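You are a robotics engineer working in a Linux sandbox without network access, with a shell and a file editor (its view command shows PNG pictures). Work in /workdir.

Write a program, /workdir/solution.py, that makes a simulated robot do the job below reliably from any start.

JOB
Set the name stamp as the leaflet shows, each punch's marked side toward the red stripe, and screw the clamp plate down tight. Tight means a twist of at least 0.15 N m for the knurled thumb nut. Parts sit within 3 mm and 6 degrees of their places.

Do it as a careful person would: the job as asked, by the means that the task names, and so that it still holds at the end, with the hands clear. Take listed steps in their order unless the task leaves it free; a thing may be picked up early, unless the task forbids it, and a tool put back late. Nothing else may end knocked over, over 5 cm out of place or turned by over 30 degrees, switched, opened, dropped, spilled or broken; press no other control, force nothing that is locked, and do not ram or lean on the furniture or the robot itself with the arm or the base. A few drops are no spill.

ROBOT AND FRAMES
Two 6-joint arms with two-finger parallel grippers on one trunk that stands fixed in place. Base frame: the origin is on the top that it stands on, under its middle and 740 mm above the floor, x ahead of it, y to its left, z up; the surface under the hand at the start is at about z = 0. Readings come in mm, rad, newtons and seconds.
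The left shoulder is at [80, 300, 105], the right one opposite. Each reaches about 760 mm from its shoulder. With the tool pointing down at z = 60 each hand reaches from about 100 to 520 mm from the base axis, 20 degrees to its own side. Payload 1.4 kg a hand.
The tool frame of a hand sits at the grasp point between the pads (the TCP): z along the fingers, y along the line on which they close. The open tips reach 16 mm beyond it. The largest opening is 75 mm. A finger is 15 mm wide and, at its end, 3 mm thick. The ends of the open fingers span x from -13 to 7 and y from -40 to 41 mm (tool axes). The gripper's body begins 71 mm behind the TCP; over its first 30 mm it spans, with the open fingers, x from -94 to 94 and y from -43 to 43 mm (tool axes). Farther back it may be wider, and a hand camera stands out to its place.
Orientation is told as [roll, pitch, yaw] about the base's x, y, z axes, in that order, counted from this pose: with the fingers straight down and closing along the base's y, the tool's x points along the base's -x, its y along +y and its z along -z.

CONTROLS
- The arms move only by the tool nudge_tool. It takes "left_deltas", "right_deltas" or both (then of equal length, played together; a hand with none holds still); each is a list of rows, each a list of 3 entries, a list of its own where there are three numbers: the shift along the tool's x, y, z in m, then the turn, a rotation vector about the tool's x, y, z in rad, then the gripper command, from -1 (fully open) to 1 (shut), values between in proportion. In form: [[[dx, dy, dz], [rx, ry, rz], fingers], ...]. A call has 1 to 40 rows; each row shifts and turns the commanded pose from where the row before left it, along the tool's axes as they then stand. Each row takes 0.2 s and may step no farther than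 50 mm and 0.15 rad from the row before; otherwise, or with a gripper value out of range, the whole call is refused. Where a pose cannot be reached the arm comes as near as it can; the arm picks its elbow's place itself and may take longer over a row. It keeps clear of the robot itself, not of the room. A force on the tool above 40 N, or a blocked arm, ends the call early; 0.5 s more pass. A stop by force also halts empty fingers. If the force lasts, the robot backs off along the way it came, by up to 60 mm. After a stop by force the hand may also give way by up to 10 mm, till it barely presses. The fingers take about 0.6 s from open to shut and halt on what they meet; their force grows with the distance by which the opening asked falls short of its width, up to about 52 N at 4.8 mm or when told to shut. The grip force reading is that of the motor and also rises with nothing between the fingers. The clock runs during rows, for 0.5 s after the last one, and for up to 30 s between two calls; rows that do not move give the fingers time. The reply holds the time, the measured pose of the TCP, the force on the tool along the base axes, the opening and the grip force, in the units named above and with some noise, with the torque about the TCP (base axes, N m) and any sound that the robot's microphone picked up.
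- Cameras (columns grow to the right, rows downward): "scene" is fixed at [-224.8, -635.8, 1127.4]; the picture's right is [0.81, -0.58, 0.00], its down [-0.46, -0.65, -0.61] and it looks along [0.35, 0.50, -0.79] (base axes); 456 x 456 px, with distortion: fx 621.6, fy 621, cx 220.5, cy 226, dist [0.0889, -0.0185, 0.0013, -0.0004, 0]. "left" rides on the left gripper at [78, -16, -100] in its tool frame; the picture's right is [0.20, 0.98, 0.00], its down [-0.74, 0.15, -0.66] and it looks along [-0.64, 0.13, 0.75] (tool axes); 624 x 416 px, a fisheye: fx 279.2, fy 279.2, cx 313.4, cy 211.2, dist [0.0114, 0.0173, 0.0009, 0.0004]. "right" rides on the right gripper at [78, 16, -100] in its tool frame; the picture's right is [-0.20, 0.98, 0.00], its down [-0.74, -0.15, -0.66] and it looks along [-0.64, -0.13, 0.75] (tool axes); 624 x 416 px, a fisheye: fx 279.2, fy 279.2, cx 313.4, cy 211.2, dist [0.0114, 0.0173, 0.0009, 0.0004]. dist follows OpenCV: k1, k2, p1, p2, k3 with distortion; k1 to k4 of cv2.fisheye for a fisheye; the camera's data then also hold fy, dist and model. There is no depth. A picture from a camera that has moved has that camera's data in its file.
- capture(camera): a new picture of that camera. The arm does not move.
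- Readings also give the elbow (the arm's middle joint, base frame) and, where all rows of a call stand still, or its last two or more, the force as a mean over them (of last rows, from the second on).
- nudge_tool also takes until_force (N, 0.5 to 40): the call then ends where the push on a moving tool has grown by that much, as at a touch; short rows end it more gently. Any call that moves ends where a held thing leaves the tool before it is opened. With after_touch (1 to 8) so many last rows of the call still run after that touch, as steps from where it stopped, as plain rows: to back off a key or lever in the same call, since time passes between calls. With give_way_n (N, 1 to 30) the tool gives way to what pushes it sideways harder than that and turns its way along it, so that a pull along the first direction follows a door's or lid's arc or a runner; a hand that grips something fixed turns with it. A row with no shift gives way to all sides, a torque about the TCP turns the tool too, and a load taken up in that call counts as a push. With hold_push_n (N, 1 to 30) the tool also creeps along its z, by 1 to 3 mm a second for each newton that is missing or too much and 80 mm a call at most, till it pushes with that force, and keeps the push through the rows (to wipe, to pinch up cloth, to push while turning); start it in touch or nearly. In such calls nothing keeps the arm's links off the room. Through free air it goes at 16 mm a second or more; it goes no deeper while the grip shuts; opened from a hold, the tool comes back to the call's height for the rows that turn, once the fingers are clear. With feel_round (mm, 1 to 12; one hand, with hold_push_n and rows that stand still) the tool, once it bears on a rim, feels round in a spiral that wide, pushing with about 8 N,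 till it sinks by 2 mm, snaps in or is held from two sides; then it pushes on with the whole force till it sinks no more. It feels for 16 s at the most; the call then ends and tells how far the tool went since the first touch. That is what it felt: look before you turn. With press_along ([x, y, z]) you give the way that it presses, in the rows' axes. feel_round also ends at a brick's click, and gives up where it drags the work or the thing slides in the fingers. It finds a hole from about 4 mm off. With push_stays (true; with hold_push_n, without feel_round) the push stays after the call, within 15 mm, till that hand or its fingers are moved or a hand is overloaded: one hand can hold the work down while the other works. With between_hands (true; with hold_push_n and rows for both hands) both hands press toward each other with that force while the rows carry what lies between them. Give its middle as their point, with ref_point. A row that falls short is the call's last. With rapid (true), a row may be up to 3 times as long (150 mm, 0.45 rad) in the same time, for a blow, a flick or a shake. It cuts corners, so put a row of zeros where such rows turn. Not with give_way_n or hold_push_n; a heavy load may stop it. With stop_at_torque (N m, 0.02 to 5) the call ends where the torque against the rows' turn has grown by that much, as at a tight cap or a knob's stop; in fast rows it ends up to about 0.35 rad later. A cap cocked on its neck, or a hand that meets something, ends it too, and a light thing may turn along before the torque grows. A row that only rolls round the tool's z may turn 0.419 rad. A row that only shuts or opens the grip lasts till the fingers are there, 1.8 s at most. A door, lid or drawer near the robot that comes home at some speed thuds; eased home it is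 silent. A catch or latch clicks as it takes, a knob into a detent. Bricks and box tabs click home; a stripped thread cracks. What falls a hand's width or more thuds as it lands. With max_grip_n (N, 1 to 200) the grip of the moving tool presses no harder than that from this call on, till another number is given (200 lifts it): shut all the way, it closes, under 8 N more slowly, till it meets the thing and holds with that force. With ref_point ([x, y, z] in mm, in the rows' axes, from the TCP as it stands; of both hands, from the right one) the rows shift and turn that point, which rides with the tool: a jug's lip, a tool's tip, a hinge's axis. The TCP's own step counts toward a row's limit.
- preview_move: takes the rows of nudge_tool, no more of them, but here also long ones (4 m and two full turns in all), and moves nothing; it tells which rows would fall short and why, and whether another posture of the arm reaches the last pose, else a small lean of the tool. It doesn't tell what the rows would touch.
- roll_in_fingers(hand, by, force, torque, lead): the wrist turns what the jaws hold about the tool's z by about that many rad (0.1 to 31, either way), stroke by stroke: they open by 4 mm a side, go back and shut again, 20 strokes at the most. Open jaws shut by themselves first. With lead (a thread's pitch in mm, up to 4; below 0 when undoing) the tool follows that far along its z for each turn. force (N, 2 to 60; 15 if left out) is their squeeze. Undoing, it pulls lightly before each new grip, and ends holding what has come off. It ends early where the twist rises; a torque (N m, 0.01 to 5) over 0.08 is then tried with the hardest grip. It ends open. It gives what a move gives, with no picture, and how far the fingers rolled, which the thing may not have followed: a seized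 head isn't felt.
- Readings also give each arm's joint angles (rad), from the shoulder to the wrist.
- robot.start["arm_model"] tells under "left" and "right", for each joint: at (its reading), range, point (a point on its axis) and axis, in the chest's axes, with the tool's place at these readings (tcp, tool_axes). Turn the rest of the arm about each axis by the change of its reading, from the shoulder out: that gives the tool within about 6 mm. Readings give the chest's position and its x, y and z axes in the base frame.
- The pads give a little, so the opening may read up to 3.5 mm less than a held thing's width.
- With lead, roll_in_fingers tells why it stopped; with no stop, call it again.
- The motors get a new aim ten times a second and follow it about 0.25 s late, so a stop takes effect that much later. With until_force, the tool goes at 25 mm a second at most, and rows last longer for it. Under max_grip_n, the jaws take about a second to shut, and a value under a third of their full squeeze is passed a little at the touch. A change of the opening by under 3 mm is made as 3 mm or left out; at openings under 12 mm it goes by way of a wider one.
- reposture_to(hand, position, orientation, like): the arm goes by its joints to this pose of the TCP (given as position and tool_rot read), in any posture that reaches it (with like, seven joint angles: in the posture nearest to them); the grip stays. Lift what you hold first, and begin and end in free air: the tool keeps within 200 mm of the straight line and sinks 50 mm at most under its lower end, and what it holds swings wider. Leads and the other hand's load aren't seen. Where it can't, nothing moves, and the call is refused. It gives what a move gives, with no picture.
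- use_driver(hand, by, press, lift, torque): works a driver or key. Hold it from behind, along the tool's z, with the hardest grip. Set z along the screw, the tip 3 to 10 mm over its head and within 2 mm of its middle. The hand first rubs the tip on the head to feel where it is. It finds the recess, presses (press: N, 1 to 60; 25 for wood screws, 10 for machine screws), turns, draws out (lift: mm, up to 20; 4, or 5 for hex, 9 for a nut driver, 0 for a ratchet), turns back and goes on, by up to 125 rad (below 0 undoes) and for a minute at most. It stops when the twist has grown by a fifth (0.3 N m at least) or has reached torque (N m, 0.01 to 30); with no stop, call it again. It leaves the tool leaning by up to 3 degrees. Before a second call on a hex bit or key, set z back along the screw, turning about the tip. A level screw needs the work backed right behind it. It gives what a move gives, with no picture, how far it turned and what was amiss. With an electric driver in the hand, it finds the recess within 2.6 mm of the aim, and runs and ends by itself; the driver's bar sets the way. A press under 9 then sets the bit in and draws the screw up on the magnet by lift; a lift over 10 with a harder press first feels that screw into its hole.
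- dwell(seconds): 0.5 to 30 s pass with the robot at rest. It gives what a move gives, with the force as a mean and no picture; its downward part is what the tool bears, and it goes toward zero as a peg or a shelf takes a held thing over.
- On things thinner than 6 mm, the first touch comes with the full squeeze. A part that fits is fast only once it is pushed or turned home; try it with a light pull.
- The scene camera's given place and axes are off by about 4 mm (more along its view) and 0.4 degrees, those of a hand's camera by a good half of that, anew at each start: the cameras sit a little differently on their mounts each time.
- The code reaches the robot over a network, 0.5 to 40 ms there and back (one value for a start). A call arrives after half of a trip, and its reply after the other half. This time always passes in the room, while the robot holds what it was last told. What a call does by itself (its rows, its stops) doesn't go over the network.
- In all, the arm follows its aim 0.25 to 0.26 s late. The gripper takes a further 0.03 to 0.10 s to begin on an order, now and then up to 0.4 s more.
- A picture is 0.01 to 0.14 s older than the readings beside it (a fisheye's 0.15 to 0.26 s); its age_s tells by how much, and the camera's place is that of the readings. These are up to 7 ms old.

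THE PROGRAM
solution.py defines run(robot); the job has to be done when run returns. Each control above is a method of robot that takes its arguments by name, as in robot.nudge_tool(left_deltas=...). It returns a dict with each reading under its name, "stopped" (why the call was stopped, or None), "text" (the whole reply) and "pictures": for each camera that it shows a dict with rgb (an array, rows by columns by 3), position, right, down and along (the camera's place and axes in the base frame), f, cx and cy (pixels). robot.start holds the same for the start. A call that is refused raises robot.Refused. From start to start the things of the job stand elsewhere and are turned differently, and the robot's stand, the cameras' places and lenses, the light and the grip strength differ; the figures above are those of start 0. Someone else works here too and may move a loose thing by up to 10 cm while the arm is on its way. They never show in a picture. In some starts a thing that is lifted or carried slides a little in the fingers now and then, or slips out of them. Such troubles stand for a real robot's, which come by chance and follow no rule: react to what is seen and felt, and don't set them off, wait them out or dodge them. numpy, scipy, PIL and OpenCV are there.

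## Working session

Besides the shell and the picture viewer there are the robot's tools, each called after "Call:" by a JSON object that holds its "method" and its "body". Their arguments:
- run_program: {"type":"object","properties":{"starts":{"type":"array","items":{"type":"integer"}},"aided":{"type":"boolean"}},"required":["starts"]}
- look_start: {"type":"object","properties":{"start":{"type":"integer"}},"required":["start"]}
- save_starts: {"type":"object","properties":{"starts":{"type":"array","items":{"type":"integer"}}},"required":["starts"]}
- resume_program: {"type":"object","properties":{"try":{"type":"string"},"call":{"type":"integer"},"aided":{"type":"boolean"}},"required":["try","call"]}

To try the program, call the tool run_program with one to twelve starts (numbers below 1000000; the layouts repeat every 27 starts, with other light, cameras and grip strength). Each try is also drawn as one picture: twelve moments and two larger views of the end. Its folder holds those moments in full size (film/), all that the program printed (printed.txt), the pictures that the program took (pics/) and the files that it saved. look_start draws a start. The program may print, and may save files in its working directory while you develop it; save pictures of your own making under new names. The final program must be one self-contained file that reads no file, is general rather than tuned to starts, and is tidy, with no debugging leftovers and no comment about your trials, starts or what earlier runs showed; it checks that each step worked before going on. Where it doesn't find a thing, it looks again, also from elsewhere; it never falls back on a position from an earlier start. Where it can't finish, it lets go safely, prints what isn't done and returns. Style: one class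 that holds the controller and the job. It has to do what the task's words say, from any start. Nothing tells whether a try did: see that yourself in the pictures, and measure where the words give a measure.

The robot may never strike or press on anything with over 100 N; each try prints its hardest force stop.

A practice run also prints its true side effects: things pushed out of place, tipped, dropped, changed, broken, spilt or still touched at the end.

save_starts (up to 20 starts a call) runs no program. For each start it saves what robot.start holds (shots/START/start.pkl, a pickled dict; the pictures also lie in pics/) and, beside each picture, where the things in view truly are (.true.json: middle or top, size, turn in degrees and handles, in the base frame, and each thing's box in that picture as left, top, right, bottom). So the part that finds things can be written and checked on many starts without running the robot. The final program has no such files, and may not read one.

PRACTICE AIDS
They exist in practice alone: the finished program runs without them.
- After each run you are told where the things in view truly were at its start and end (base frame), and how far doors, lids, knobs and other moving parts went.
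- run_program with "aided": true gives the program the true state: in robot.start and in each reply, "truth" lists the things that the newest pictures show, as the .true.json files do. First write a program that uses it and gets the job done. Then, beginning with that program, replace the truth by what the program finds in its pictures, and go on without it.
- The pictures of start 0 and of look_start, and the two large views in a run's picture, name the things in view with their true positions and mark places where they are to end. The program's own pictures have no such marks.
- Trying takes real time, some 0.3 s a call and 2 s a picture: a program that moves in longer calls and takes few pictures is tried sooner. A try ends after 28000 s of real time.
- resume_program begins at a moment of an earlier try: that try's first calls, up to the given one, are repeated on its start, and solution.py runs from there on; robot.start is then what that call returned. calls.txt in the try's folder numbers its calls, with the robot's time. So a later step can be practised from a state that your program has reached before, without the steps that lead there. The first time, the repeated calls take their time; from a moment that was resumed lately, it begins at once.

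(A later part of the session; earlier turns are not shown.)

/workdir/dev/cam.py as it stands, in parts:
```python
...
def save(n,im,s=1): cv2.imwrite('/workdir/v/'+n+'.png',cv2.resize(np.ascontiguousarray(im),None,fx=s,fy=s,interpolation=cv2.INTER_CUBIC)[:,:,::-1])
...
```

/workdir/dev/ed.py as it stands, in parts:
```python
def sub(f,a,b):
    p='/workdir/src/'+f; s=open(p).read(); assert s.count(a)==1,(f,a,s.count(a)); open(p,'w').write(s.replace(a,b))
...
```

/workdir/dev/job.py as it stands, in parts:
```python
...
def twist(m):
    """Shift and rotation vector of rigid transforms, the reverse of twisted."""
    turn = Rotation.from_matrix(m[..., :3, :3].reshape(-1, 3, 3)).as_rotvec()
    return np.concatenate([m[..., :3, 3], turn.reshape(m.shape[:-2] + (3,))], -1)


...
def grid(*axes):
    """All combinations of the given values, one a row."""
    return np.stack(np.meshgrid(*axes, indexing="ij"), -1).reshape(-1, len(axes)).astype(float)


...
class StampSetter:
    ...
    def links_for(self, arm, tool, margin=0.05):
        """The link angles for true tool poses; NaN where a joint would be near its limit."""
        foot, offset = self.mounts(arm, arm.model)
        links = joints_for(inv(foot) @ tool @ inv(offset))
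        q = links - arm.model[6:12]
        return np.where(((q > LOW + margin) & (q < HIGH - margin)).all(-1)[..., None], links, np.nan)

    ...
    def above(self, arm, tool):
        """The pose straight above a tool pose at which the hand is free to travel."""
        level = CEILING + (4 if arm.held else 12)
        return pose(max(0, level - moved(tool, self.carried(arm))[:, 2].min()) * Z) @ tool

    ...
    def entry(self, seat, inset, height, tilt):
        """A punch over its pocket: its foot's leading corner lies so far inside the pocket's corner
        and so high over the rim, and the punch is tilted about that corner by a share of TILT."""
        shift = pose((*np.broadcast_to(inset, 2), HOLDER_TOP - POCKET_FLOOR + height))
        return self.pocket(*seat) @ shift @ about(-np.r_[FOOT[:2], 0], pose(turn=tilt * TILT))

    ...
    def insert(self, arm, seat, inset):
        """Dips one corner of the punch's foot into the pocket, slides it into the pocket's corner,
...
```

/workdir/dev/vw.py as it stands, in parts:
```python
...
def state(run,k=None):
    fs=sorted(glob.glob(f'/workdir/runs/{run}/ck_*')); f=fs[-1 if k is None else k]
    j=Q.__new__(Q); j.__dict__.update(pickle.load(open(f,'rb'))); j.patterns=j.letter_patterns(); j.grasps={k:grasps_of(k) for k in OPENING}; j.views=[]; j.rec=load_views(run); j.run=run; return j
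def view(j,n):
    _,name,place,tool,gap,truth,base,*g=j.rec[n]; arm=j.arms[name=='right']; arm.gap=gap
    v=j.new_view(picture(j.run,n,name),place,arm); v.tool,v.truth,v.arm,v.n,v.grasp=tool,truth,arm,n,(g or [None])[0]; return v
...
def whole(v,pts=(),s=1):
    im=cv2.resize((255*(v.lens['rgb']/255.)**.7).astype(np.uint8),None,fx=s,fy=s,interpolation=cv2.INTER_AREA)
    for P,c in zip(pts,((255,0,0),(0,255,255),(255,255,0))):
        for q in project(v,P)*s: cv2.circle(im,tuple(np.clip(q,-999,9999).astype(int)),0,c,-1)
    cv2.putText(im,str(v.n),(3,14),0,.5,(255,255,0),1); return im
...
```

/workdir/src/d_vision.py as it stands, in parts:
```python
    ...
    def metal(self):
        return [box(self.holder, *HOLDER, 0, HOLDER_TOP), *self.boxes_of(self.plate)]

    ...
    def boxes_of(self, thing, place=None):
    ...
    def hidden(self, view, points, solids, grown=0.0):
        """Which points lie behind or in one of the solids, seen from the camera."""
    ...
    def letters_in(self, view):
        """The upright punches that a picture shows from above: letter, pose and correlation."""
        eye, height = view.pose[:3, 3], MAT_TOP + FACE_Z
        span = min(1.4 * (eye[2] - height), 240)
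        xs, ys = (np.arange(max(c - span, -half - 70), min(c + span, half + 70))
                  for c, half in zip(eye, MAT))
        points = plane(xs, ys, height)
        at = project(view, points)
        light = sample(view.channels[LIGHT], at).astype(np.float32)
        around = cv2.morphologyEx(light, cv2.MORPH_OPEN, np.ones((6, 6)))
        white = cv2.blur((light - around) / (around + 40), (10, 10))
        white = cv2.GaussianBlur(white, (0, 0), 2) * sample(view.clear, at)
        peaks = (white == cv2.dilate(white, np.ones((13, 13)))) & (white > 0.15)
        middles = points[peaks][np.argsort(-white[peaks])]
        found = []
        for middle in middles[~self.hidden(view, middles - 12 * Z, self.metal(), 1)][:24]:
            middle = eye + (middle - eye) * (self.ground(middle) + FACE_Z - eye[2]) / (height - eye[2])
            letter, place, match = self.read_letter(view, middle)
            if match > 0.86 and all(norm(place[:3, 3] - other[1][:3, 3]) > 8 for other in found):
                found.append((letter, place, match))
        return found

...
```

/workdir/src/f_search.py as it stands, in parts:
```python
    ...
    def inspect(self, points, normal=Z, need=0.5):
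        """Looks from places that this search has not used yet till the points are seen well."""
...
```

View /workdir/v/a.png

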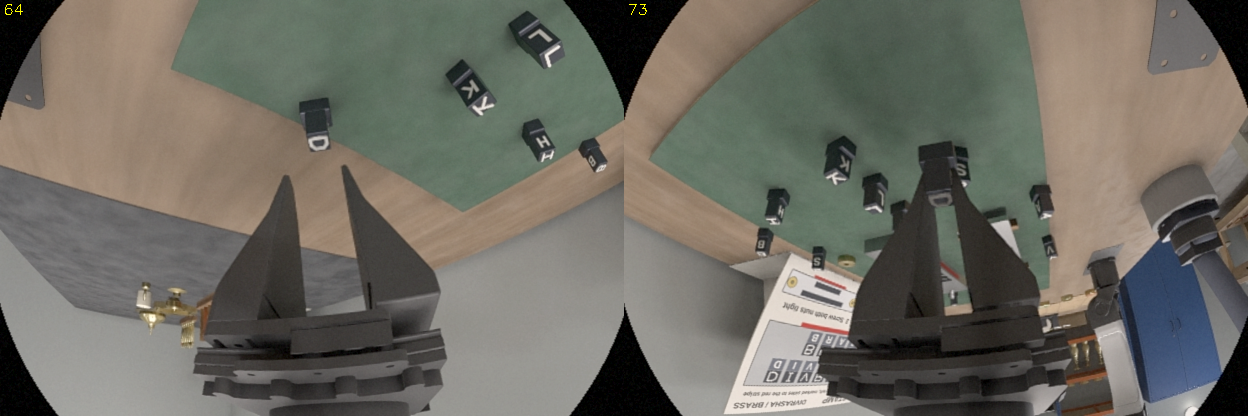

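```bash
cd /workdir && cat runs/021_start5/printed.txt | head; grep -v -E "   (view|over|dipped|cornered|upright|down|at grasp)" runs/021_start1/log.txt | cut -c1-210 | awk 'NR>12' | head -90
```

```text
Trouble with punch 1 of line 1: stopped in row 4 (right hand): the force on the tool passed its limit at 40 N (the readings are from after the stop); the commanded pose is now the measured one.
Trouble with punch 3 of line 1: sabotage.
Trouble with punch 4 of line 1: sabotage.
Trouble with punch 5 of line 1: sabotage.
Trouble with punch 6 of line 1: sabotage.
Trouble with punch 6 of line 1: the punch is no longer where it was seen.
Trouble with punch 6 of line 1: the punch was missed by the fingers.
Trouble with punch 7 of line 1: sabotage.
Traceback (most recent call last):
74 159 == punch 2 of line 1 real 175 cpu 31 MB 364
74 159   plan I [-28. -77.] 5.5 direct right 20.0 0.0
77 162    measure punch I [-0.09  0.09  0.    0.    0.   -0.79] 0.97
80 167    holds 11.0 [ 0.2  -1.08  0.54  0.17  0.05 -0.12]
106 208 == punch 3 of line 1 real 231 cpu 34 MB 364
106 208   plan V [-178.   96.] 25.8 left -20.0 0.0 -> [ -72. -216.] [0. 0. 1.] 1 1
111 219    measure punch V [-0.44 -0.6   0.    0.    0.    0.06] 0.97
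113 223    holds 14.0 [ 0.41  0.71 -0.01 -0.17  0.11  0.01]
118 235    put [ 0.1   1.08 -1.67]
120 238   plan V [ -72. -215.] 5.2 direct right 20.0 0.0
124 250    measure punch V [0.4  1.07 0.   0.   0.   0.55] 0.97
126 255    holds 11.0 [-0.25 -0.86 -1.01  0.06  0.07  0.21]
129 260 SABOTAGE punch V [-76.16 -31.29  53.59]
130 261 TROUBLE punch 3 of line 1 sabotage
130 261 == punch 3 of line 1 real 277 cpu 38 MB 365
141 277 strays punch [([-68.0, -34.0], 74)]
141 277   examine punch [-68.32 -33.76  40.4 ] 3 match 0.33 rival 0.29 free 0.43 [-70.81 -38.98  32.9 ] [0.04 1.   0.  ] [-77.52 -33.04  27.85] [0.95 0.01 0.33]
143 287   examine punch [-68.32 -33.76  40.4 ] 3 match 0.37 rival 0.34 free 0.42 [-70.57 -28.01  32.9 ] [ 0.03 -1.    0.  ] [-77.62 -32.78  28.68] [ 0.95 -0.01  0.32]
145 293   examine punch [-68.32 -33.76  40.4 ] 3 match 0.34 rival 0.23 free 0.34 [-70.56 -39.    32.9 ] [0.03 1.   0.  ] [-70.56 -39.    32.9 ] [0.03 1.   0.  ]
147 298   examine punch [-68.32 -33.76  40.4 ] 3 match 0.36 rival 0.28 free 0.35 [-70.7  -28.45  32.9 ] [ 0.04 -1.    0.  ] [-70.96 -28.46  32.26] [ 0.05 -1.    0.03]
147 298 strays nut []
147 298   mark S [-116.12 -179.26] 1 0.2850991 0.48
147 298   mark S [ 102.99 -210.01] 1 0.028473502 0.57
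147 298   mark I [ 30.04 -56.98] 1 0.43251994 0.17
147 298 things A(-137,-84) A(47,295) L(-19,-228) K(-19,-276) S(-116,-179) H(52,-316) B(94,-151) E(-19,-180) A(102,15) S(103,-210) S(-29,23) R(95,123) R(-53,358) nut(108,-37) nut(133,173) I(30,-57) punch~(-71,-2
147 298   plan I [ 30. -57.] 17.7 left 25.0 3.0 -> [ -76. -220.] [0. 0. 1.] 1 1
150 311    measure punch I [5.3  3.71 0.   0.   0.   4.83] 0.55
150 311 TROUBLE punch 3 of line 1 the punch is no longer where it was seen
150 311 == punch 3 of line 1 real 342 cpu 55 MB 365
158 322 strays punch []
158 322 strays nut []
158 322   mark S [-28.94  22.85] -1 0.043996926 0.58
158 322 things A(-137,-84) A(47,295) L(-19,-228) K(-19,-276) S(-116,-179) H(52,-316) B(94,-151) E(-19,-180) A(102,15) S(103,-210) S(-29,23) R(95,123) R(-53,358) nut(108,-37) nut(133,173) punch~(-71,-28)
158 322   plan punch [-71. -28.] 18.8 left 105.0 3.0 -> [-41. 164.] [1. 0. 0.] 1 142
160 339    measure punch None [ 0.   -0.87 -2.08  3.77  0.   -0.  ] 0.29
160 339 TROUBLE punch 3 of line 1 the punch is no longer where it was seen
160 339 == punch 3 of line 1 real 382 cpu 70 MB 365
170 354 strays punch [([-70.0, -30.0], 78)]
170 354   examine punch [-70.08 -30.1   40.4 ] 2 match 0.31 rival 0.26 free 0.31 [-71.19 -34.25  32.9 ] [0.01 1.   0.  ] [-70.75 -34.99  32.5 ] [ 0.01  1.   -0.02]
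172 357   examine punch [-70.08 -30.1   40.4 ] 3 match 0.23 rival 0.21 free 0.45 [-77.48 -30.86  32.9 ] [ 0.99 -0.17  0.  ] [-77.79 -33.44  27.4 ] [ 0.94 -0.    0.35]
172 357 strays nut []
172 357   mark I [ 34.07 -40.96] 1 0.5590257 0.32
172 357   mark I [ 34.07 -40.96] 1 0.53902876 0.29
172 357   mark I [ 34.07 -40.96] 1 0.46634445 0.25
172 357 things A(-137,-84) A(47,295) L(-19,-228) K(-19,-276) S(-116,-179) H(52,-316) B(94,-151) E(-19,-180) A(102,15) S(103,-210) S(-29,23) R(95,123) R(-53,358) nut(108,-37) nut(133,173) I(34,-41) punch~(-78,-3
172 357   plan I [ 34. -41.] 19.3 left 5.0 3.0 -> [-24. 168.] [0. 0. 1.] 1 1
174 364    measure punch I [ 4.06 -4.01  0.    0.    0.   -3.05] 0.45
174 364 TROUBLE punch 3 of line 1 the punch is no longer where it was seen
174 364 == punch 3 of line 1 real 419 cpu 80 MB 365
182 376 strays punch []
182 376 strays nut [([238.0, -243.0], 148)]
182 376 things A(-137,-84) A(47,295) L(-19,-228) K(-19,-276) S(-116,-179) H(52,-316) B(94,-151) E(-19,-180) A(102,15) S(103,-210) S(-29,23) R(95,123) R(-53,358) nut(108,-37) nut(133,173) punch~(-78,-33)
182 376   plan punch [-78. -33.] 19.4 left 90.0 3.0 -> [-49. 172.] [1. 0. 0.] 1 153
184 394    measure punch None [ 0.4   0.14  1.11  1.7   0.09 -0.62] 0.45
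189 401    holds 11.0 [ 0.94 -0.13 -0.58  0.23 -0.13 -0.06]
194 413    put [ 0.13 -0.47 -0.54]
198 420 strays punch [([-28.0, 164.0], 93)]
200 423   examine punch [-28.15 164.26  24.2 ] 2 match 0.57 rival 0.39 free 0.58 [-26.17 176.64  16.7 ] [-0.17 -0.98  0.  ] [-25.68 176.96  14.75] [-0.19 -0.98  0.08]
200 423 strays nut []
200 423 things A(-137,-84) A(47,295) L(-19,-228) K(-19,-276) S(-116,-179) H(52,-316) B(94,-151) E(-19,-180) A(102,15) S(103,-210) S(-29,23) R(95,123) R(-53,358) nut(108,-37) nut(133,173) I(39,-37) punch~(-26,17
200 423   plan punch [-26. 177.] inf direct left 0
200 423   rescue punch [-28.42 163.84  16.7 ] 3.3 left 80.00589291142006 -10.0 6.0 0.053731452207623466
203 438    measure punch None [ 0.   -0.38 -0.   -1.45  0.    0.  ] 0.53
206 444    holds 17.0 [-0.37  0.6   1.22 -0.12 -0.14 -0.05]
211 454    put [-1.4   0.46  0.4 ]
215 460 strays punch [([-38.0, 167.0], 99)]
217 464   examine punch [-37.9  167.19  24.2 ] 2 match 0.42 rival 0.25 free 0.43 [-39.23 181.63  16.7 ] [ 0.18 -0.98  0.  ] [-39.13 181.97  16.35] [ 0.17 -0.98 -0.  ]
217 464 strays nut []
217 464   mark I [ 29.4  -42.21] 1 0.556796 0.28
217 464 things A(-137,-84) A(47,295) L(-19,-228) K(-19,-276) S(-116,-179) H(52,-316) B(94,-151) E(-19,-180) A(102,15) S(103,-210) S(-29,23) R(95,123) R(-53,358) nut(108,-37) nut(133,173) I(29,-42) punch~(-39,18
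217 464   plan punch [-39. 182.] inf direct left 0
217 464   rescue punch [-36.94 168.83  16.7 ] 3.8 left 100.00736613927508 -5.0 3.0 0.14878699345607882
220 474    measure punch None [ 0.   -0.58  0.87 -1.69  0.    0.  ] 0.47
223 480    holds 17.0 [ 0.21 -0.05  0.41 -0.01 -0.01  0.01]
228 490    put [-0.91  0.11 -0.23]
232 495 strays punch [([-28.0, 163.0], 100)]
234 500   examine punch [-28.2  163.36  24.2 ] 2 match 0.43 rival 0.26 free 0.44 [-30.29 177.03  16.7 ] [ 0.13 -0.99  0.  ] [-30.16 177.18  16.56] [ 0.13 -0.99 -0.01]
234 500 strays nut [([246.0, 191.0], 20)]
234 500   mark I [ 29.4  -42.21] 1 0.49474314 0.24
234 500 things A(-137,-84) A(47,295) L(-19,-228) K(-19,-276) S(-116,-179) H(52,-316) B(94,-151) E(-19,-180) A(102,15) S(103,-210) S(-29,23) R(95,123) R(-53,358) nut(108,-37) nut(133,173) I(29,-42) punch~(-30,17
234 500   plan punch [-30. 177.] inf direct left 0
234 500   rescue punch [-28.61 164.14  16.7 ] 3.7 left 10.000736613927508 0.0 3.0 2.5580474838884246
237 507    measure punch None [ 0.   -0.55 -0.86 -1.47  0.    0.  ] 0.46
242 515    holds 30.1 [-0.43 -0.26 -0.47  0.15 -0.01 -0.01]
247 526    put [-1.21  0.27 -0.11]
251 531 strays punch [([-32.0, 169.0], 89)]
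253 534   examine punch [-32.04 169.19  24.2 ] 2 match 0.46 rival 0.30 free 0.47 [-25.44 180.2   16.7 ] [-0.48 -0.88  0.  ] [-25.34 179.93  16.61] [-0.48 -0.87  0.02]
253 534 strays nut []
253 534 things A(-137,-84) A(47,295) L(-19,-228) K(-19,-276) S(-116,-179) H(52,-316) B(94,-151) E(-19,-180) A(102,15) S(103,-210) S(-29,23) R(95,123) R(-53,358) nut(108,-37) nut(133,173) I(29,-42) punch~(-25,18
253 534   plan punch [-25. 180.] inf direct left 0
```

```bash
cd /workdir && grep -v -E "   (view|over|dipped|cornered|upright|down|at grasp)|things |strays nut|mark " runs/021_start23/log.txt | cut -c1-210 | awk 'NR>8' | head -120
```

```text
57 127    holds 10.9 [ 0.49 -0.26 -0.71 -0.08 -0.03  0.34]
68 150 == punch 2 of line 1 real 169 cpu 29 MB 355
77 172   plan I [ 20. 212.] 16.0 left -5.0 0.0 -> [-88. 172.] [0. 0. 1.] 1 1
81 176    measure punch I [0.41 0.33 0.   0.   0.   0.75] 0.97
83 180    holds 10.9 [ 0.27 -0.66 -0.08 -0.08  0.04 -0.4 ]
88 195    put [-0.58 -0.75  0.24]
92 202   plan I [-89. 171.] 12.5 direct left 0
95 208    measure punch I [ 0.93  0.08  0.    0.    0.   -1.19] 0.97
99 214    holds 10.9 [-0.33 -0.48 -1.07  0.05 -0.04  0.03]
113 240 == punch 3 of line 1 real 262 cpu 38 MB 355
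113 240   plan V [-183.   -2.] 3.9 direct right 15.0 0.0
117 253    measure punch V [-0.47 -0.09  0.    0.    0.    0.84] 0.97
120 259    holds 11.2 [-0.36 -0.24  0.85 -0.09 -0.05  0.21]
123 264 SABOTAGE punch V [ 15.18 -63.01  54.29]
124 266 TROUBLE punch 3 of line 1 sabotage
124 266 == punch 3 of line 1 real 283 cpu 40 MB 355
133 278 strays punch []
133 278   plan V [ 15. -63.] 0.8 direct right 15.0 0.0
135 285    measure punch V [-0.17 -0.46  0.    0.    0.    2.19] 0.94
141 292    holds 13.9 [ 0.   -0.46  0.32  0.1   0.07  0.03]
146 303    put [-1.09 -0.31  0.58]
148 306   plan V [  43. -176.] 4.6 direct right 20.0 0.0
151 310    measure punch V [ 0.11  0.53  0.    0.    0.   -1.24] 0.97
154 316    holds 11.2 [ 0.87 -0.13  0.73  0.09  0.05  0.08]
166 342 == punch 4 of line 1 real 366 cpu 47 MB 355
166 342   plan R [-81. 312.] 10.2 direct left 20.0 1.5
166 342   plan R [156.  89.] 8.6 direct left 30.0 0.0
170 353    measure punch R [-0.05 -0.    0.    0.    0.    0.83] 0.67
170 353 TROUBLE punch 4 of line 1 the punch is no longer where it was seen
170 353 == punch 4 of line 1 real 374 cpu 49 MB 355
180 368 strays punch []
180 368   plan R [-81. 312.] 10.3 direct left 20.0 1.5
180 368   plan R [156.  89.] 9.2 direct left 30.0 0.0
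183 376    measure punch R [-0.22 -0.03  0.    0.    0.    2.31] 0.75
186 381    holds 11.2 [-0.65 -0.89 -0.18 -0.05 -0.27  0.1 ]
189 386 SABOTAGE punch R [21.   63.95 53.43]
190 387 TROUBLE punch 4 of line 1 sabotage
190 387 == punch 4 of line 1 real 414 cpu 55 MB 355
199 401 strays punch []
199 401   plan R [22. 63.] 1.1 direct right 25.0 0.0
202 414    measure punch R [-0.05  0.07  0.    0.    0.    3.98] 0.76
207 421    holds 13.9 [ 0.   -0.79 -1.38 -0.2  -0.08 -0.26]
212 430    put [-1.74 -0.06 -0.5 ]
214 434   plan R [-81. 312.] 12.0 direct left 0
214 434   plan R [106.  72.] 9.7 direct left 25.0 1.5
218 446    measure punch R [-0.15  1.16  0.    0.    0.   -0.4 ] 0.93
221 451    holds 10.9 [ 0.25 -0.16  0.89  0.25  0.06 -0.3 ]
236 474 == punch 5 of line 1 real 597 cpu 64 MB 355
236 474   plan A [-141. -323.] 4.9 direct right 15.0 0.0
236 474   plan A [-31.  13.] 16.4 right 10.0 0.0 -> [-100. -172.] [0. 0. 1.] 1 1
236 474   plan A [ 63. 254.] 16.3 left 5.0 0.0 -> [-108.  172.] [0. 0. 1.] 1 1
240 488    measure punch A [ 0.95 -0.95  0.    0.    0.   -1.14] 0.97
244 494    holds 11.2 [-0.16 -0.54  0.02  0.04 -0.2  -0.19]
245 496 TROUBLE punch 5 of line 1 a pose is out of reach
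245 496 == punch 5 of line 1 real 615 cpu 68 MB 355
250 506    put [-2.07 -0.25 -0.39]
252 510   plan A [-102. -236.] 4.4 direct right 20.0 0.0
252 510   plan A [-31.  13.] 17.4 left 10.0 0.0 -> [-100.  172.] [0. 0. 1.] 1 1
252 510   plan A [ 63. 254.] 16.7 left 5.0 0.0 -> [-108.  172.] [0. 0. 1.] 1 1
255 514    measure punch A [ 0.44 -0.36  0.    0.    0.    1.67] 0.96
257 519    holds 11.2 [ 0.34  0.65 -0.06  0.13 -0.21 -0.46]
271 546 == punch 6 of line 1 real 665 cpu 74 MB 355
275 554   plan S [ -60. -308.] 16.3 right 0.0 0.0 -> [ -96. -172.] [0. 0. 1.] 1 1
275 554   plan S [  82. -133.] 4.2 direct right 20.0 0.0
275 554   plan S [ 93. -48.] 17.2 right 10.0 0.0 -> [ -88. -172.] [0. 0. 1.] 1 1
278 561    measure punch S [ 0.34 -0.05  0.    0.    0.   -1.13] 0.97
280 565    holds 11.2 [0.38 0.69 1.42 0.13 0.02 0.35]
283 570 SABOTAGE punch S [51.5  -3.24 54.72]
284 571 TROUBLE punch 6 of line 1 sabotage
284 571 == punch 6 of line 1 real 695 cpu 80 MB 355
295 590 strays punch [([116.0, -18.0], 100)]
295 590   examine punch [116.1  -18.06  24.2 ] 3 match 0.48 rival 0.34 free 0.49 [132.08 -16.19  19.62] [-0.98 -0.1  -0.16] [132.07 -16.1   18.97] [-0.99 -0.09 -0.13]
295 590   plan I [ 34. -40.] 8.1 direct right 5.0 3.0
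297 600    measure punch I [-1.8   3.36  0.    0.    0.   12.76] 0.59
297 600 TROUBLE punch 6 of line 1 the punch is no longer where it was seen
297 600 == punch 6 of line 1 real 728 cpu 88 MB 355
303 609 strays punch [([-97.0, 32.0], 29)]
303 609   plan V [ 34. -23.] 6.5 direct right 10.0 3.0
305 617    measure punch V [ 2.95 -0.32  0.    0.    0.    0.05] 0.95
308 621 TROUBLE punch 6 of line 1 the punch was missed by the fingers
308 621 == punch 6 of line 1 real 747 cpu 93 MB 355
317 635 strays punch []
317 635   plan S [ -60. -308.] 18.4 right -5.0 0.0 -> [ -76. -176.] [0. 0. 1.] 1 1
317 635   plan S [ 93. -48.] 17.8 right 10.0 0.0 -> [ -92. -172.] [0. 0. 1.] 1 1
321 646    measure punch S [-0.32 -0.04  0.    0.    0.    0.41] 0.96
323 650    holds 13.9 [-0.2   0.58 -0.47  0.08  0.19 -0.04]
328 662    put [0.16 0.08 0.26]
330 665   plan S [ -60. -308.] 17.0 right 5.0 0.0 -> [-100. -228.] [0. 0. 1.] 1 1
330 665   plan S [ -92. -172.] 4.6 direct right 20.0 0.0
333 669    measure punch S [0.41 1.56 0.   0.   0.   0.17] 0.98
337 676    holds 11.2 [-0.25  1.03 -0.31  0.02  0.25 -0.04]
351 699 == punch 7 of line 1 real 822 cpu 103 MB 355
359 716   plan H [  91. -258.] 16.6 right 10.0 0.0 -> [-108. -172.] [0. 0. 1.] 1 1
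363 720    measure punch H [0.22 0.15 0.   0.   0.   0.47] 0.98
365 724    holds 13.9 [-0.62 -0.36 -0.9   0.05 -0.12 -0.59]
370 738    put [-2.68 -0.6  -0.39]
380 754   plan H [-111. -173.] 16.4 right 0.0 0.0 -> [ -76. -172.] [0. 0. 1.] 1 1
384 760    measure punch H [0.47 0.69 0.   0.   0.   0.3 ] 0.95
387 765    holds 10.9 [ 0.1  -0.19  0.74 -0.09  0.16 -0.37]
392 775    put [ 0.22  1.25 -0.32]
398 783   plan H [ -76. -171.] 4.3 direct right 20.0 0.0
401 786    measure punch H [0.13 0.2  0.   0.   0.   0.14] 0.95
406 793    holds 11.2 [ 0.62 -0.91 -0.23 -0.14  0.25  0.33]
409 798 SABOTAGE punch H [37.21  8.07 53.23]
410 800 TROUBLE punch 7 of line 1 sabotage
410 800 == punch 7 of line 1 real 908 cpu 116 MB 355
419 813 strays punch [([0.0, 6.0], 24)]
419 813   plan I [ 31. -52.] 19.9 right 10.0 3.0 -> [-100. -172.] [0. 0. 1.] 1 1
421 822    measure punch I [1.27 1.95 0.   0.   0.   9.2 ] 0.12
421 822 TROUBLE punch 7 of line 1 the punch is no longer where it was seen
421 822 == punch 7 of line 1 real 929 cpu 121 MB 355
427 831 strays punch [([-97.0, 35.0], 16), ([4.0, 6.0], 35)]
427 831   examine punch [ 4.   6.  42.5] 3 match 0.40 rival 0.24 free 0.41 [17.86  8.14 35.  ] [-0.99 -0.1   0.  ] [17.97  8.07 35.33] [-1.   -0.09  0.03]
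429 835   examine punch [ 4.   6.  42.5] 3 match 0.42 rival 0.26 free 0.42 [18.32  8.16 35.  ] [-0.99 -0.11  0.  ] [18.14  8.38 34.63] [-0.99 -0.11  0.09]
429 835   plan V [ 34. -33.] 7.0 direct right 10.0 3.0
431 844    measure punch V [-1.47  6.46  0.    0.    0.   -3.26] 0.11
431 844 TROUBLE punch 7 of line 1 the punch is no longer where it was seen
431 844 == punch 7 of line 1 real 953 cpu 129 MB 355
439 857 strays punch []
439 857   plan A [34.  2.] 7.0 direct right 20.0 3.0
```

```bash
cd /workdir && ls runs/021_start23/ck_*; grep -n -E "^24[0-9] " runs/021_start23/log.txt | cut -c1-250; sed -n 240,248p runs/021_start23/calls.txt; python3 - <<'E'
import sys; sys.path.insert(0,'dev')
from vw import *
import glob
fs=sorted(glob.glob('runs/021_start23/ck_*')); k=[i for i,f in enumerate(fs) if f.endswith('_245.pkl')][0]
j=state('021_start23',k)
arm=j.arms[1]; p=arm.held
print(arm.q, arm.aim, twist(p.grasp))
t=j.entry((0,4),(-1,1),2.5,1)@inv(p.grasp)
print(j.links_for(arm,t,margin=-1), j.links_for(arm,j.above(arm,t),margin=-1), j.above(arm,t)[:3,3]-t[:3,3])
print(j.arms[0].parked)
ims=[whole(view(j,n)) for n in (170,183,202,240)]
cam.save('a',cam.grid(ims,2))
E
```

```text
runs/021_start23/ck_00_0.pkl
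runs/021_start23/ck_01_50.pkl
runs/021_start23/ck_02_68.pkl
runs/021_start23/ck_03_113.pkl
runs/021_start23/ck_04_124.pkl
runs/021_start23/ck_05_166.pkl
runs/021_start23/ck_06_170.pkl
runs/021_start23/ck_07_190.pkl
runs/021_start23/ck_08_236.pkl
runs/021_start23/ck_09_245.pkl
runs/021_start23/ck_10_271.pkl
runs/021_start23/ck_11_284.pkl
runs/021_start23/ck_12_297.pkl
runs/021_start23/ck_13_308.pkl
runs/021_start23/ck_14_351.pkl
runs/021_start23/ck_15_410.pkl
runs/021_start23/ck_16_421.pkl
runs/021_start23/ck_17_431.pkl
runs/021_start23/ck_18_441.pkl
runs/021_start23/ck_19_474.pkl
runs/021_start23/ck_20_487.pkl
runs/021_start23/ck_21_498.pkl
runs/021_start23/ck_22_509.pkl
105:240 488    measure punch A [ 0.95 -0.95  0.    0.    0.   -1.14] 0.97
106:243 493    at grasp [-0.42  0.3   0.04 -0.1   0.02 -0.09]
107:244 494    holds 11.2 [-0.16 -0.54  0.02  0.04 -0.2  -0.19]
108:245 496 TROUBLE punch 5 of line 1 a pose is out of reach
109:245 496 == punch 5 of line 1 real 615 cpu 68 MB 355
240 487.6 s capture
241 491.1 s nudge_tool
242 492.0 s nudge_tool
243 493.0 s nudge_tool
244 494.1 s nudge_tool
245 496.5 s nudge_tool
246 497.4 s nudge_tool
247 501.2 s nudge_tool
248 501.2 s capture
[-0.41 -0.37  2.27  1.34  0.27  1.74] [-0.4  -0.37  2.25  1.36  0.28  1.76] [ 8.99  0.   30.9   3.11  0.   -0.42]
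[ 0.78  0.62  1.28  1.09  0.06 -0.82] [ 0.78  0.62  1.2   1.18  0.06 -0.82] [ 0.  0. 23.]
True
```

View /workdir/v/a.png

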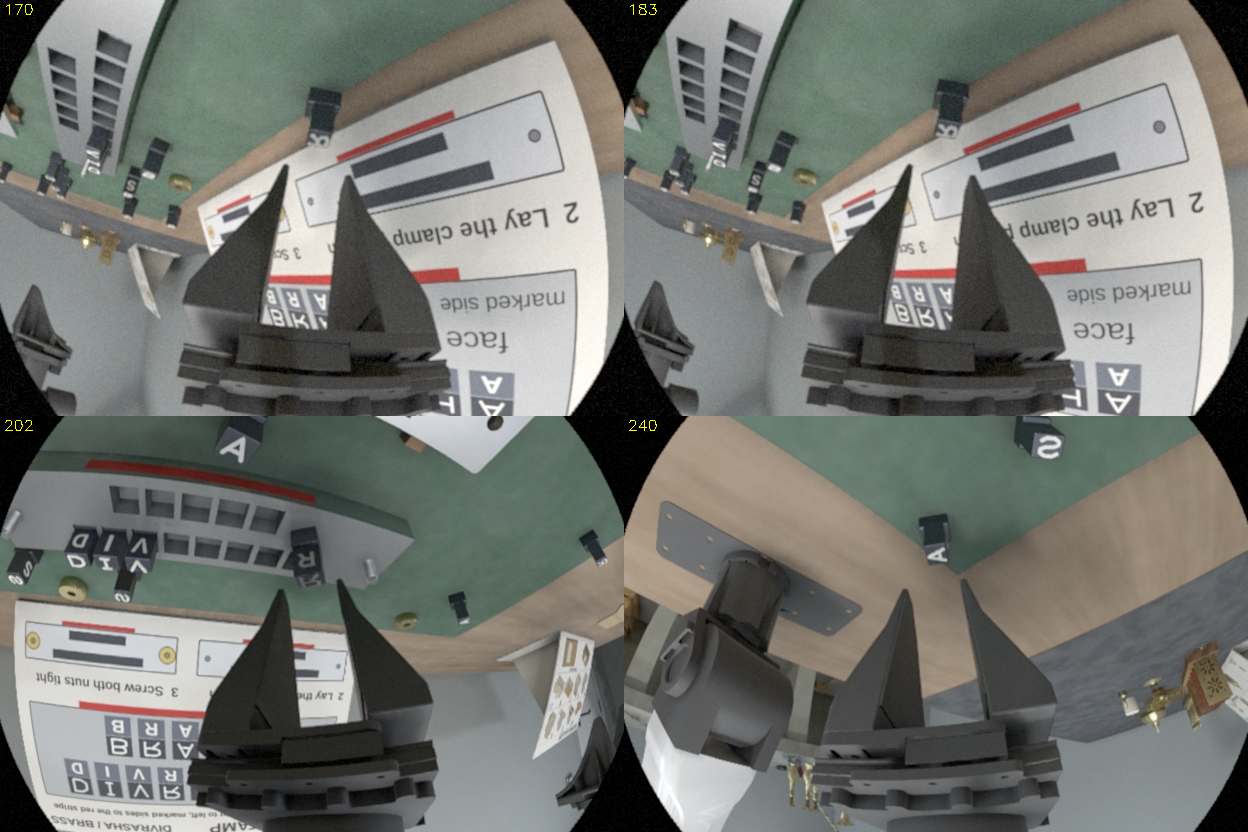

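```bash
cd /workdir && for s in 12 16; do echo == $s; grep -v -E "   (view|over|dipped|cornered|upright|down|at grasp)|things |strays |mark |examine" runs/021_start$s/log.txt | cut -c1-230 | head -48; done
```

```text
== 12
0 0 == the survey of the table real 1 cpu 1 MB 119
55 124 leaflet [201.3  18. ] 0.0
55 124 == the clamp plate real 146 cpu 35 MB 321
55 124   plan plate [-85.   0.] 0.7 direct left 15.0 0.0
59 142    measure plate None [ 0.01 -0.32  0.    0.    0.    0.03] 0.96
62 148    holds 55.4 [-0.38  0.61  0.08 -0.21 -0.03  0.14]
65 152 SABOTAGE plate None [-23.45  26.65  50.81]
66 153 TROUBLE the clamp plate sabotage
66 153 == the clamp plate real 170 cpu 36 MB 345
92 193   find plate 3 [-215.   215.    19.4    0.     0.     0. ] [-215.52  214.14    3.84   -0.39    0.31   -0.05] [0.14 0.1  0.03 0.04 0.03 0.05 0.02 0.01]
92 193   find plate 3 [-23.45  26.65  50.81   1.49   1.14   0.53] [-22.82   3.41  21.68  -0.56  -0.73  -0.09] [0.11 0.09 0.25 0.19 0.1  0.11 0.11 0.1 ]
92 193   find plate 3 [30.  0.  0.  0.  0.  0.] [31.37 -9.04 38.83  0.06 10.03 -0.03] [0.36 0.35 0.36 0.35 0.36 0.35 0.38 0.35]
92 193 TROUBLE the clamp plate the plate is not found
92 193 == the clamp plate real 221 cpu 48 MB 345
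114 237   find plate 3 [-92.   71.   19.4   0.    0.  -19.9] [-89.57  70.61  18.71   3.9    1.41 -21.07] [0.98 0.86 0.98 0.86 0.98 0.86 0.98 0.86]
114 237   plan plate [-90.  71.] 21.8 right 10.0 1.0 -> [-85.   0.] [0. 0. 1.] 1 1
119 250    measure plate None [ 0.41 -0.53 -0.    0.    0.   -0.02] 0.96
122 256    holds 55.4 [-0.4   4.27  0.11 -1.   -0.15 -0.28]
126 261    plate in hand [-3.9  -0.95 -0.87  1.12 -0.23  0.3 ] 0.68 at [-119.58   -4.36   21.95    0.32    0.06    0.1 ]
128 266    put [-0.37  0.34  3.56]
130 269   plan plate [-85.   0.] 3.9 direct left 25.0 0.0
134 281    measure plate None [-0.34  0.62  0.    0.    0.   -0.47] 0.45
134 281 TROUBLE the clamp plate the plate is no longer where it was seen
134 281 == the clamp plate real 302 cpu 60 MB 345
158 337   find plate 3 [-89.    2.   19.4   0.    0.    0. ] [-85.85   1.26  21.7   -0.2   -5.17  -0.17] [0.95 0.81 0.95 0.81 0.95 0.81 0.95 0.81]
158 337   plan plate [-86.   1.] 1.5 direct right 20.0 0.0
162 349    measure plate None [ 0.1   1.11  0.    0.    0.   -0.05] 0.96
169 358    holds 55.4 [ 0.55  0.21 -0.41 -0.11  0.14 -0.01]
173 363 SABOTAGE plate None [-88.89 -29.58  53.41]
174 365 TROUBLE the clamp plate sabotage
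174 365 == the clamp plate real 386 cpu 73 MB 345
200 423   find plate 2 [-92.  -28.   19.4   0.    0.    0. ] [-90.49 -30.07  22.04   0.13  -6.03   0.87] [0.98 0.83 0.98 0.83 0.98 0.83 0.98 0.83]
200 423   plan plate [-90. -30.] 5.2 direct right 15.0 0.0
204 439    measure plate None [-0.1  -0.69 -0.   -0.   -0.    0.08] 0.96
211 448    holds 55.4 [-1.82 -6.27 -0.88  0.89 -0.58  0.7 ]
215 453 SABOTAGE plate None [-116.74  -44.17   46.73]
216 455 TROUBLE the clamp plate sabotage
216 455 == the clamp plate real 569 cpu 85 MB 345
238 492   find plate 3 [-113.    -46.     19.4     0.      0.     -3.98] [-112.02  -42.34   17.17   -3.24   -1.1    -3.98] [0.94 0.82 0.94 0.82 0.94 0.82 0.51 0.46]
238 492   plan plate [-112.  -42.] 4.3 direct left 25.0 0.0
242 506    measure plate None [-0.09 -1.25 -0.    0.    0.   -0.03] 0.96
244 511    holds 55.4 [ 0.47  0.3   0.23 -0.31  0.28 -0.29]
247 515 SABOTAGE plate None [-7.17 -4.8  51.73]
248 516 TROUBLE the clamp plate sabotage
248 516 == the clamp plate real 630 cpu 97 MB 345
272 559   find plate 3 [-11.   -4.   19.4   0.    0.    0. ] [ -9.42  -3.34  23.5    0.13 -27.29  -0.82] [0.33 0.32 0.5  0.27 0.89 0.76 0.89 0.76]
272 559   plan plate [-9. -3.] inf direct left -30.0 0.0
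272 559 TROUBLE the clamp plate the plate can't be reached
== 16
0 0 == the survey of the table real 1 cpu 2 MB 119
58 122 leaflet [191.3 -42. ] 0.0
58 122 == the clamp plate real 151 cpu 35 MB 329
58 122   plan plate [-85.   0.] 0.6 direct left 15.0 0.0
62 142    measure plate None [-0.   -0.04  0.    0.    0.   -0.01] 0.96
66 148    holds 55.4 [ 0.15 -0.29  0.34  0.2  -0.01  0.08]
69 152 SABOTAGE plate None [-22.81  40.59  54.55]
70 154 TROUBLE the clamp plate sabotage
70 154 == the clamp plate real 174 cpu 36 MB 353
96 202   find plate 3 [-32.    38.    19.4    0.     0.     1.99] [-24.69  40.08  34.05   4.44  -8.84  -0.01] [0.98 0.87 0.98 0.87 0.98 0.87 0.98 0.87]
96 202   plan plate [-25.  40.] 0.7 direct left 15.0 0.0
99 211    measure plate None [-0.01  0.11 -0.    0.    0.   -0.06] 0.96
104 218    holds 55.4 [ 0.27  0.82 -0.22 -0.14 -0.12  0.07]
107 221 SABOTAGE plate None [ -1.23 -34.01  64.08]
108 223 TROUBLE the clamp plate sabotage
108 223 == the clamp plate real 243 cpu 48 MB 353
134 280   find plate 3 [-14.  -37.   19.4   0.    0.    0. ] [-13.16 -33.79  17.88  -0.74 -12.66  -0.05] [0.91 0.78 0.91 0.77 0.89 0.75 0.57 0.51]
134 280   plan plate [-13. -34.] inf direct left -30.0 0.0
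134 280 TROUBLE the clamp plate the plate can't be reached
134 280 == the clamp plate real 298 cpu 60 MB 353
159 342   find plate 3 [-14.  -34.   19.4   0.    0.    0. ] [-14.25 -33.95  18.46   0.34   0.87   0.18] [0.53 0.46 0.52 0.45 0.48 0.41 0.45 0.4 ]
159 342   find plate 3 [-13.16 -33.79  17.88  -0.74 -12.66  -0.05] [-14.25 -33.95  18.45   0.34   0.85   0.18] [0.53 0.46 0.51 0.45 0.48 0.41 0.45 0.4 ]
159 342   find plate 3 [30.  0.  0.  0.  0.  0.] [ 29.19  -8.69  40.8    1.74  -0.03 179.04] [0.36 0.36 0.36 0.37 0.36 0.37 0.36 0.37]
159 342 TROUBLE the clamp plate the plate is not found
159 342 == the clamp plate real 364 cpu 73 MB 353
183 401   find plate 3 [-14.  -34.   19.4   0.    0.    0. ] [-13.36 -33.38  21.28   0.02 -25.39   0.07] [0.93 0.8  0.3  0.28 0.92 0.8  0.34 0.3 ]
183 401   plan plate [-13. -33.] inf direct left -30.0 0.0
183 401 TROUBLE the clamp plate the plate can't be reached
183 401 == the clamp plate real 426 cpu 84 MB 353
209 463   find plate 3 [-14.  -34.   19.4   0.    0.    0. ] [-13.49 -28.37   9.61   0.19  -5.5   -0.01] [0.53 0.45 0.5  0.45 0.49 0.45 0.5  0.45]
209 463   find plate 3 [-13.36 -33.38  21.28   0.02 -25.39   0.07] [-13.49 -28.32   9.63   0.17  -5.68  -0.01] [0.53 0.46 0.51 0.45 0.5  0.45 0.5  0.45]
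209 463   find plate 3 [30.  0.  0.  0.  0.  0.] [ 28.34   3.12  38.52   4.35   2.27 178.65] [0.35 0.36 0.38 0.39 0.39 0.39 0.28 0.32]
209 463 TROUBLE the clamp plate the plate is not found
209 463 == the clamp plate real 586 cpu 97 MB 353
234 516   find plate 3 [-14.  -34.   19.4   0.    0.    0. ] [-13.61 -33.53  22.05   0.06 -25.52  -0.01] [0.44 0.44 0.33 0.3  0.95 0.82 0.95 0.82]
234 516   plan plate [-14. -34.] inf direct left -30.0 0.0
234 516 TROUBLE the clamp plate the plate can't be reached
234 516 == the clamp plate real 641 cpu 110 MB 353
258 574   find plate 3 [-14.  -34.   19.4   0.    0.    0. ] [-13.58 -33.43  21.01   0.01 -25.19   0.1 ] [0.64 0.44 0.9  0.81 0.91 0.81 0.89 0.8 ]
258 574   plan plate [-14. -33.] inf direct left -30.0 0.0
258 574 TROUBLE the clamp plate the plate can't be reached
258 574 == clearing the hands real 697 cpu 121 MB 353
260 583 END real 702 cpu 122
```

```bash
cd /workdir && for f in runs/0{18,19,20,21}_*/log.txt; do grep -E "regrip|twist|torque|stopped" $f | awk -v f=$f '/regrip/{h=$4} /  twist/{t=$0; sub(/.*\[/,"",t); n=split(t,a," "); printf "%s:%s ", h, a[n]=="]"?a[n-1]:a[n]} END{print f}'; done | grep ':' | cut -c1-230
```

```text
33.5:0.47] 33.5:0.41] runs/019_start5/log.txt
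33.5:0.32] 33.5:0.45] 33.5:0.27] 33.5:0.58] runs/019_start6/log.txt
33.5:0.49] 33.5:0.53] runs/020_start17/log.txt
33.5:0.46] 33.5:0.43] runs/020_start29/log.txt
33.5:0.34] 33.5:0.54] runs/020_start30/log.txt
33.5:0.2] 33.5:0.54] 33.5:0.29] 33.5:0.6] runs/020_start31/log.txt
33.5:0.31] 33.5:0.67] runs/020_start37/log.txt
33.5:0.56] 33.5:0.53] runs/020_start42/log.txt
34.3:0.11] 34.3:0.1] 34.3:0.1] 34.3:0.09] 34.3:0.13] 34.3:0.1] 33.5:0.6] 33.5:0.44] runs/020_start45/log.txt
33.5:0.6] 33.5:0.35] runs/020_start52/log.txt
33.5:0.58] runs/021_start0/log.txtgrep: runs/018_*/log.txt: No such file or directory
```

```bash
cd /workdir && cp -r src src_021 && python3 - <<'E'
import sys; sys.path.insert(0,'dev')
from ed import *
import inspect
print(inspect.getsource(sub))
V,S,G,J,B='src/d_vision.py','src/f_search.py','src/g_handle.py','src/h_job.py','src/b_geometry.py'
# 1: seated punches are not read anew
sub(V,'''        found = []
        for middle in middles[~self.hidden(view, middles - 12 * Z, self.metal(), 1)][:24]:
''','''        seated = [solid for thing in self.things if thing.seat for solid in self.boxes_of(thing)]
        taken = self.hidden(view, middles, seated, 1) | self.hidden(view, middles - 12 * Z, self.metal(), 1)
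        found = []
        for middle in middles[~taken][:24]:
''')
E
grep -n "self.metal(), 1)" src/d_vision.py; cat dev/ed.py
```

```text
def sub(f,a,b):
    p='/workdir/src/'+f; s=open(p).read(); assert s.count(a)==1,(f,a,s.count(a)); open(p,'w').write(s.replace(a,b))

291:        for middle in middles[~self.hidden(view, middles - 12 * Z, self.metal(), 1)][:24]:
def sub(f,a,b):
    p='/workdir/src/'+f; s=open(p).read(); assert s.count(a)==1,(f,a,s.count(a)); open(p,'w').write(s.replace(a,b))
def cut(f,a,b,new):
    p='/workdir/src/'+f; s=open(p).read(); i=s.index(a); k=s.index(b,i) if b else len(s); open(p,'w').write(s[:i]+new+s[k:])Traceback (most recent call last):
  File "<stdin>", line 7, in <module>
  File "/workdir/dev/ed.py", line 2, in sub
    p='/workdir/src/'+f; s=open(p).read(); assert s.count(a)==1,(f,a,s.count(a)); open(p,'w').write(s.replace(a,b))
                           ~~~~^^^
FileNotFoundError: [Errno 2] No such file or directory: '/workdir/src/src/d_vision.py'
```

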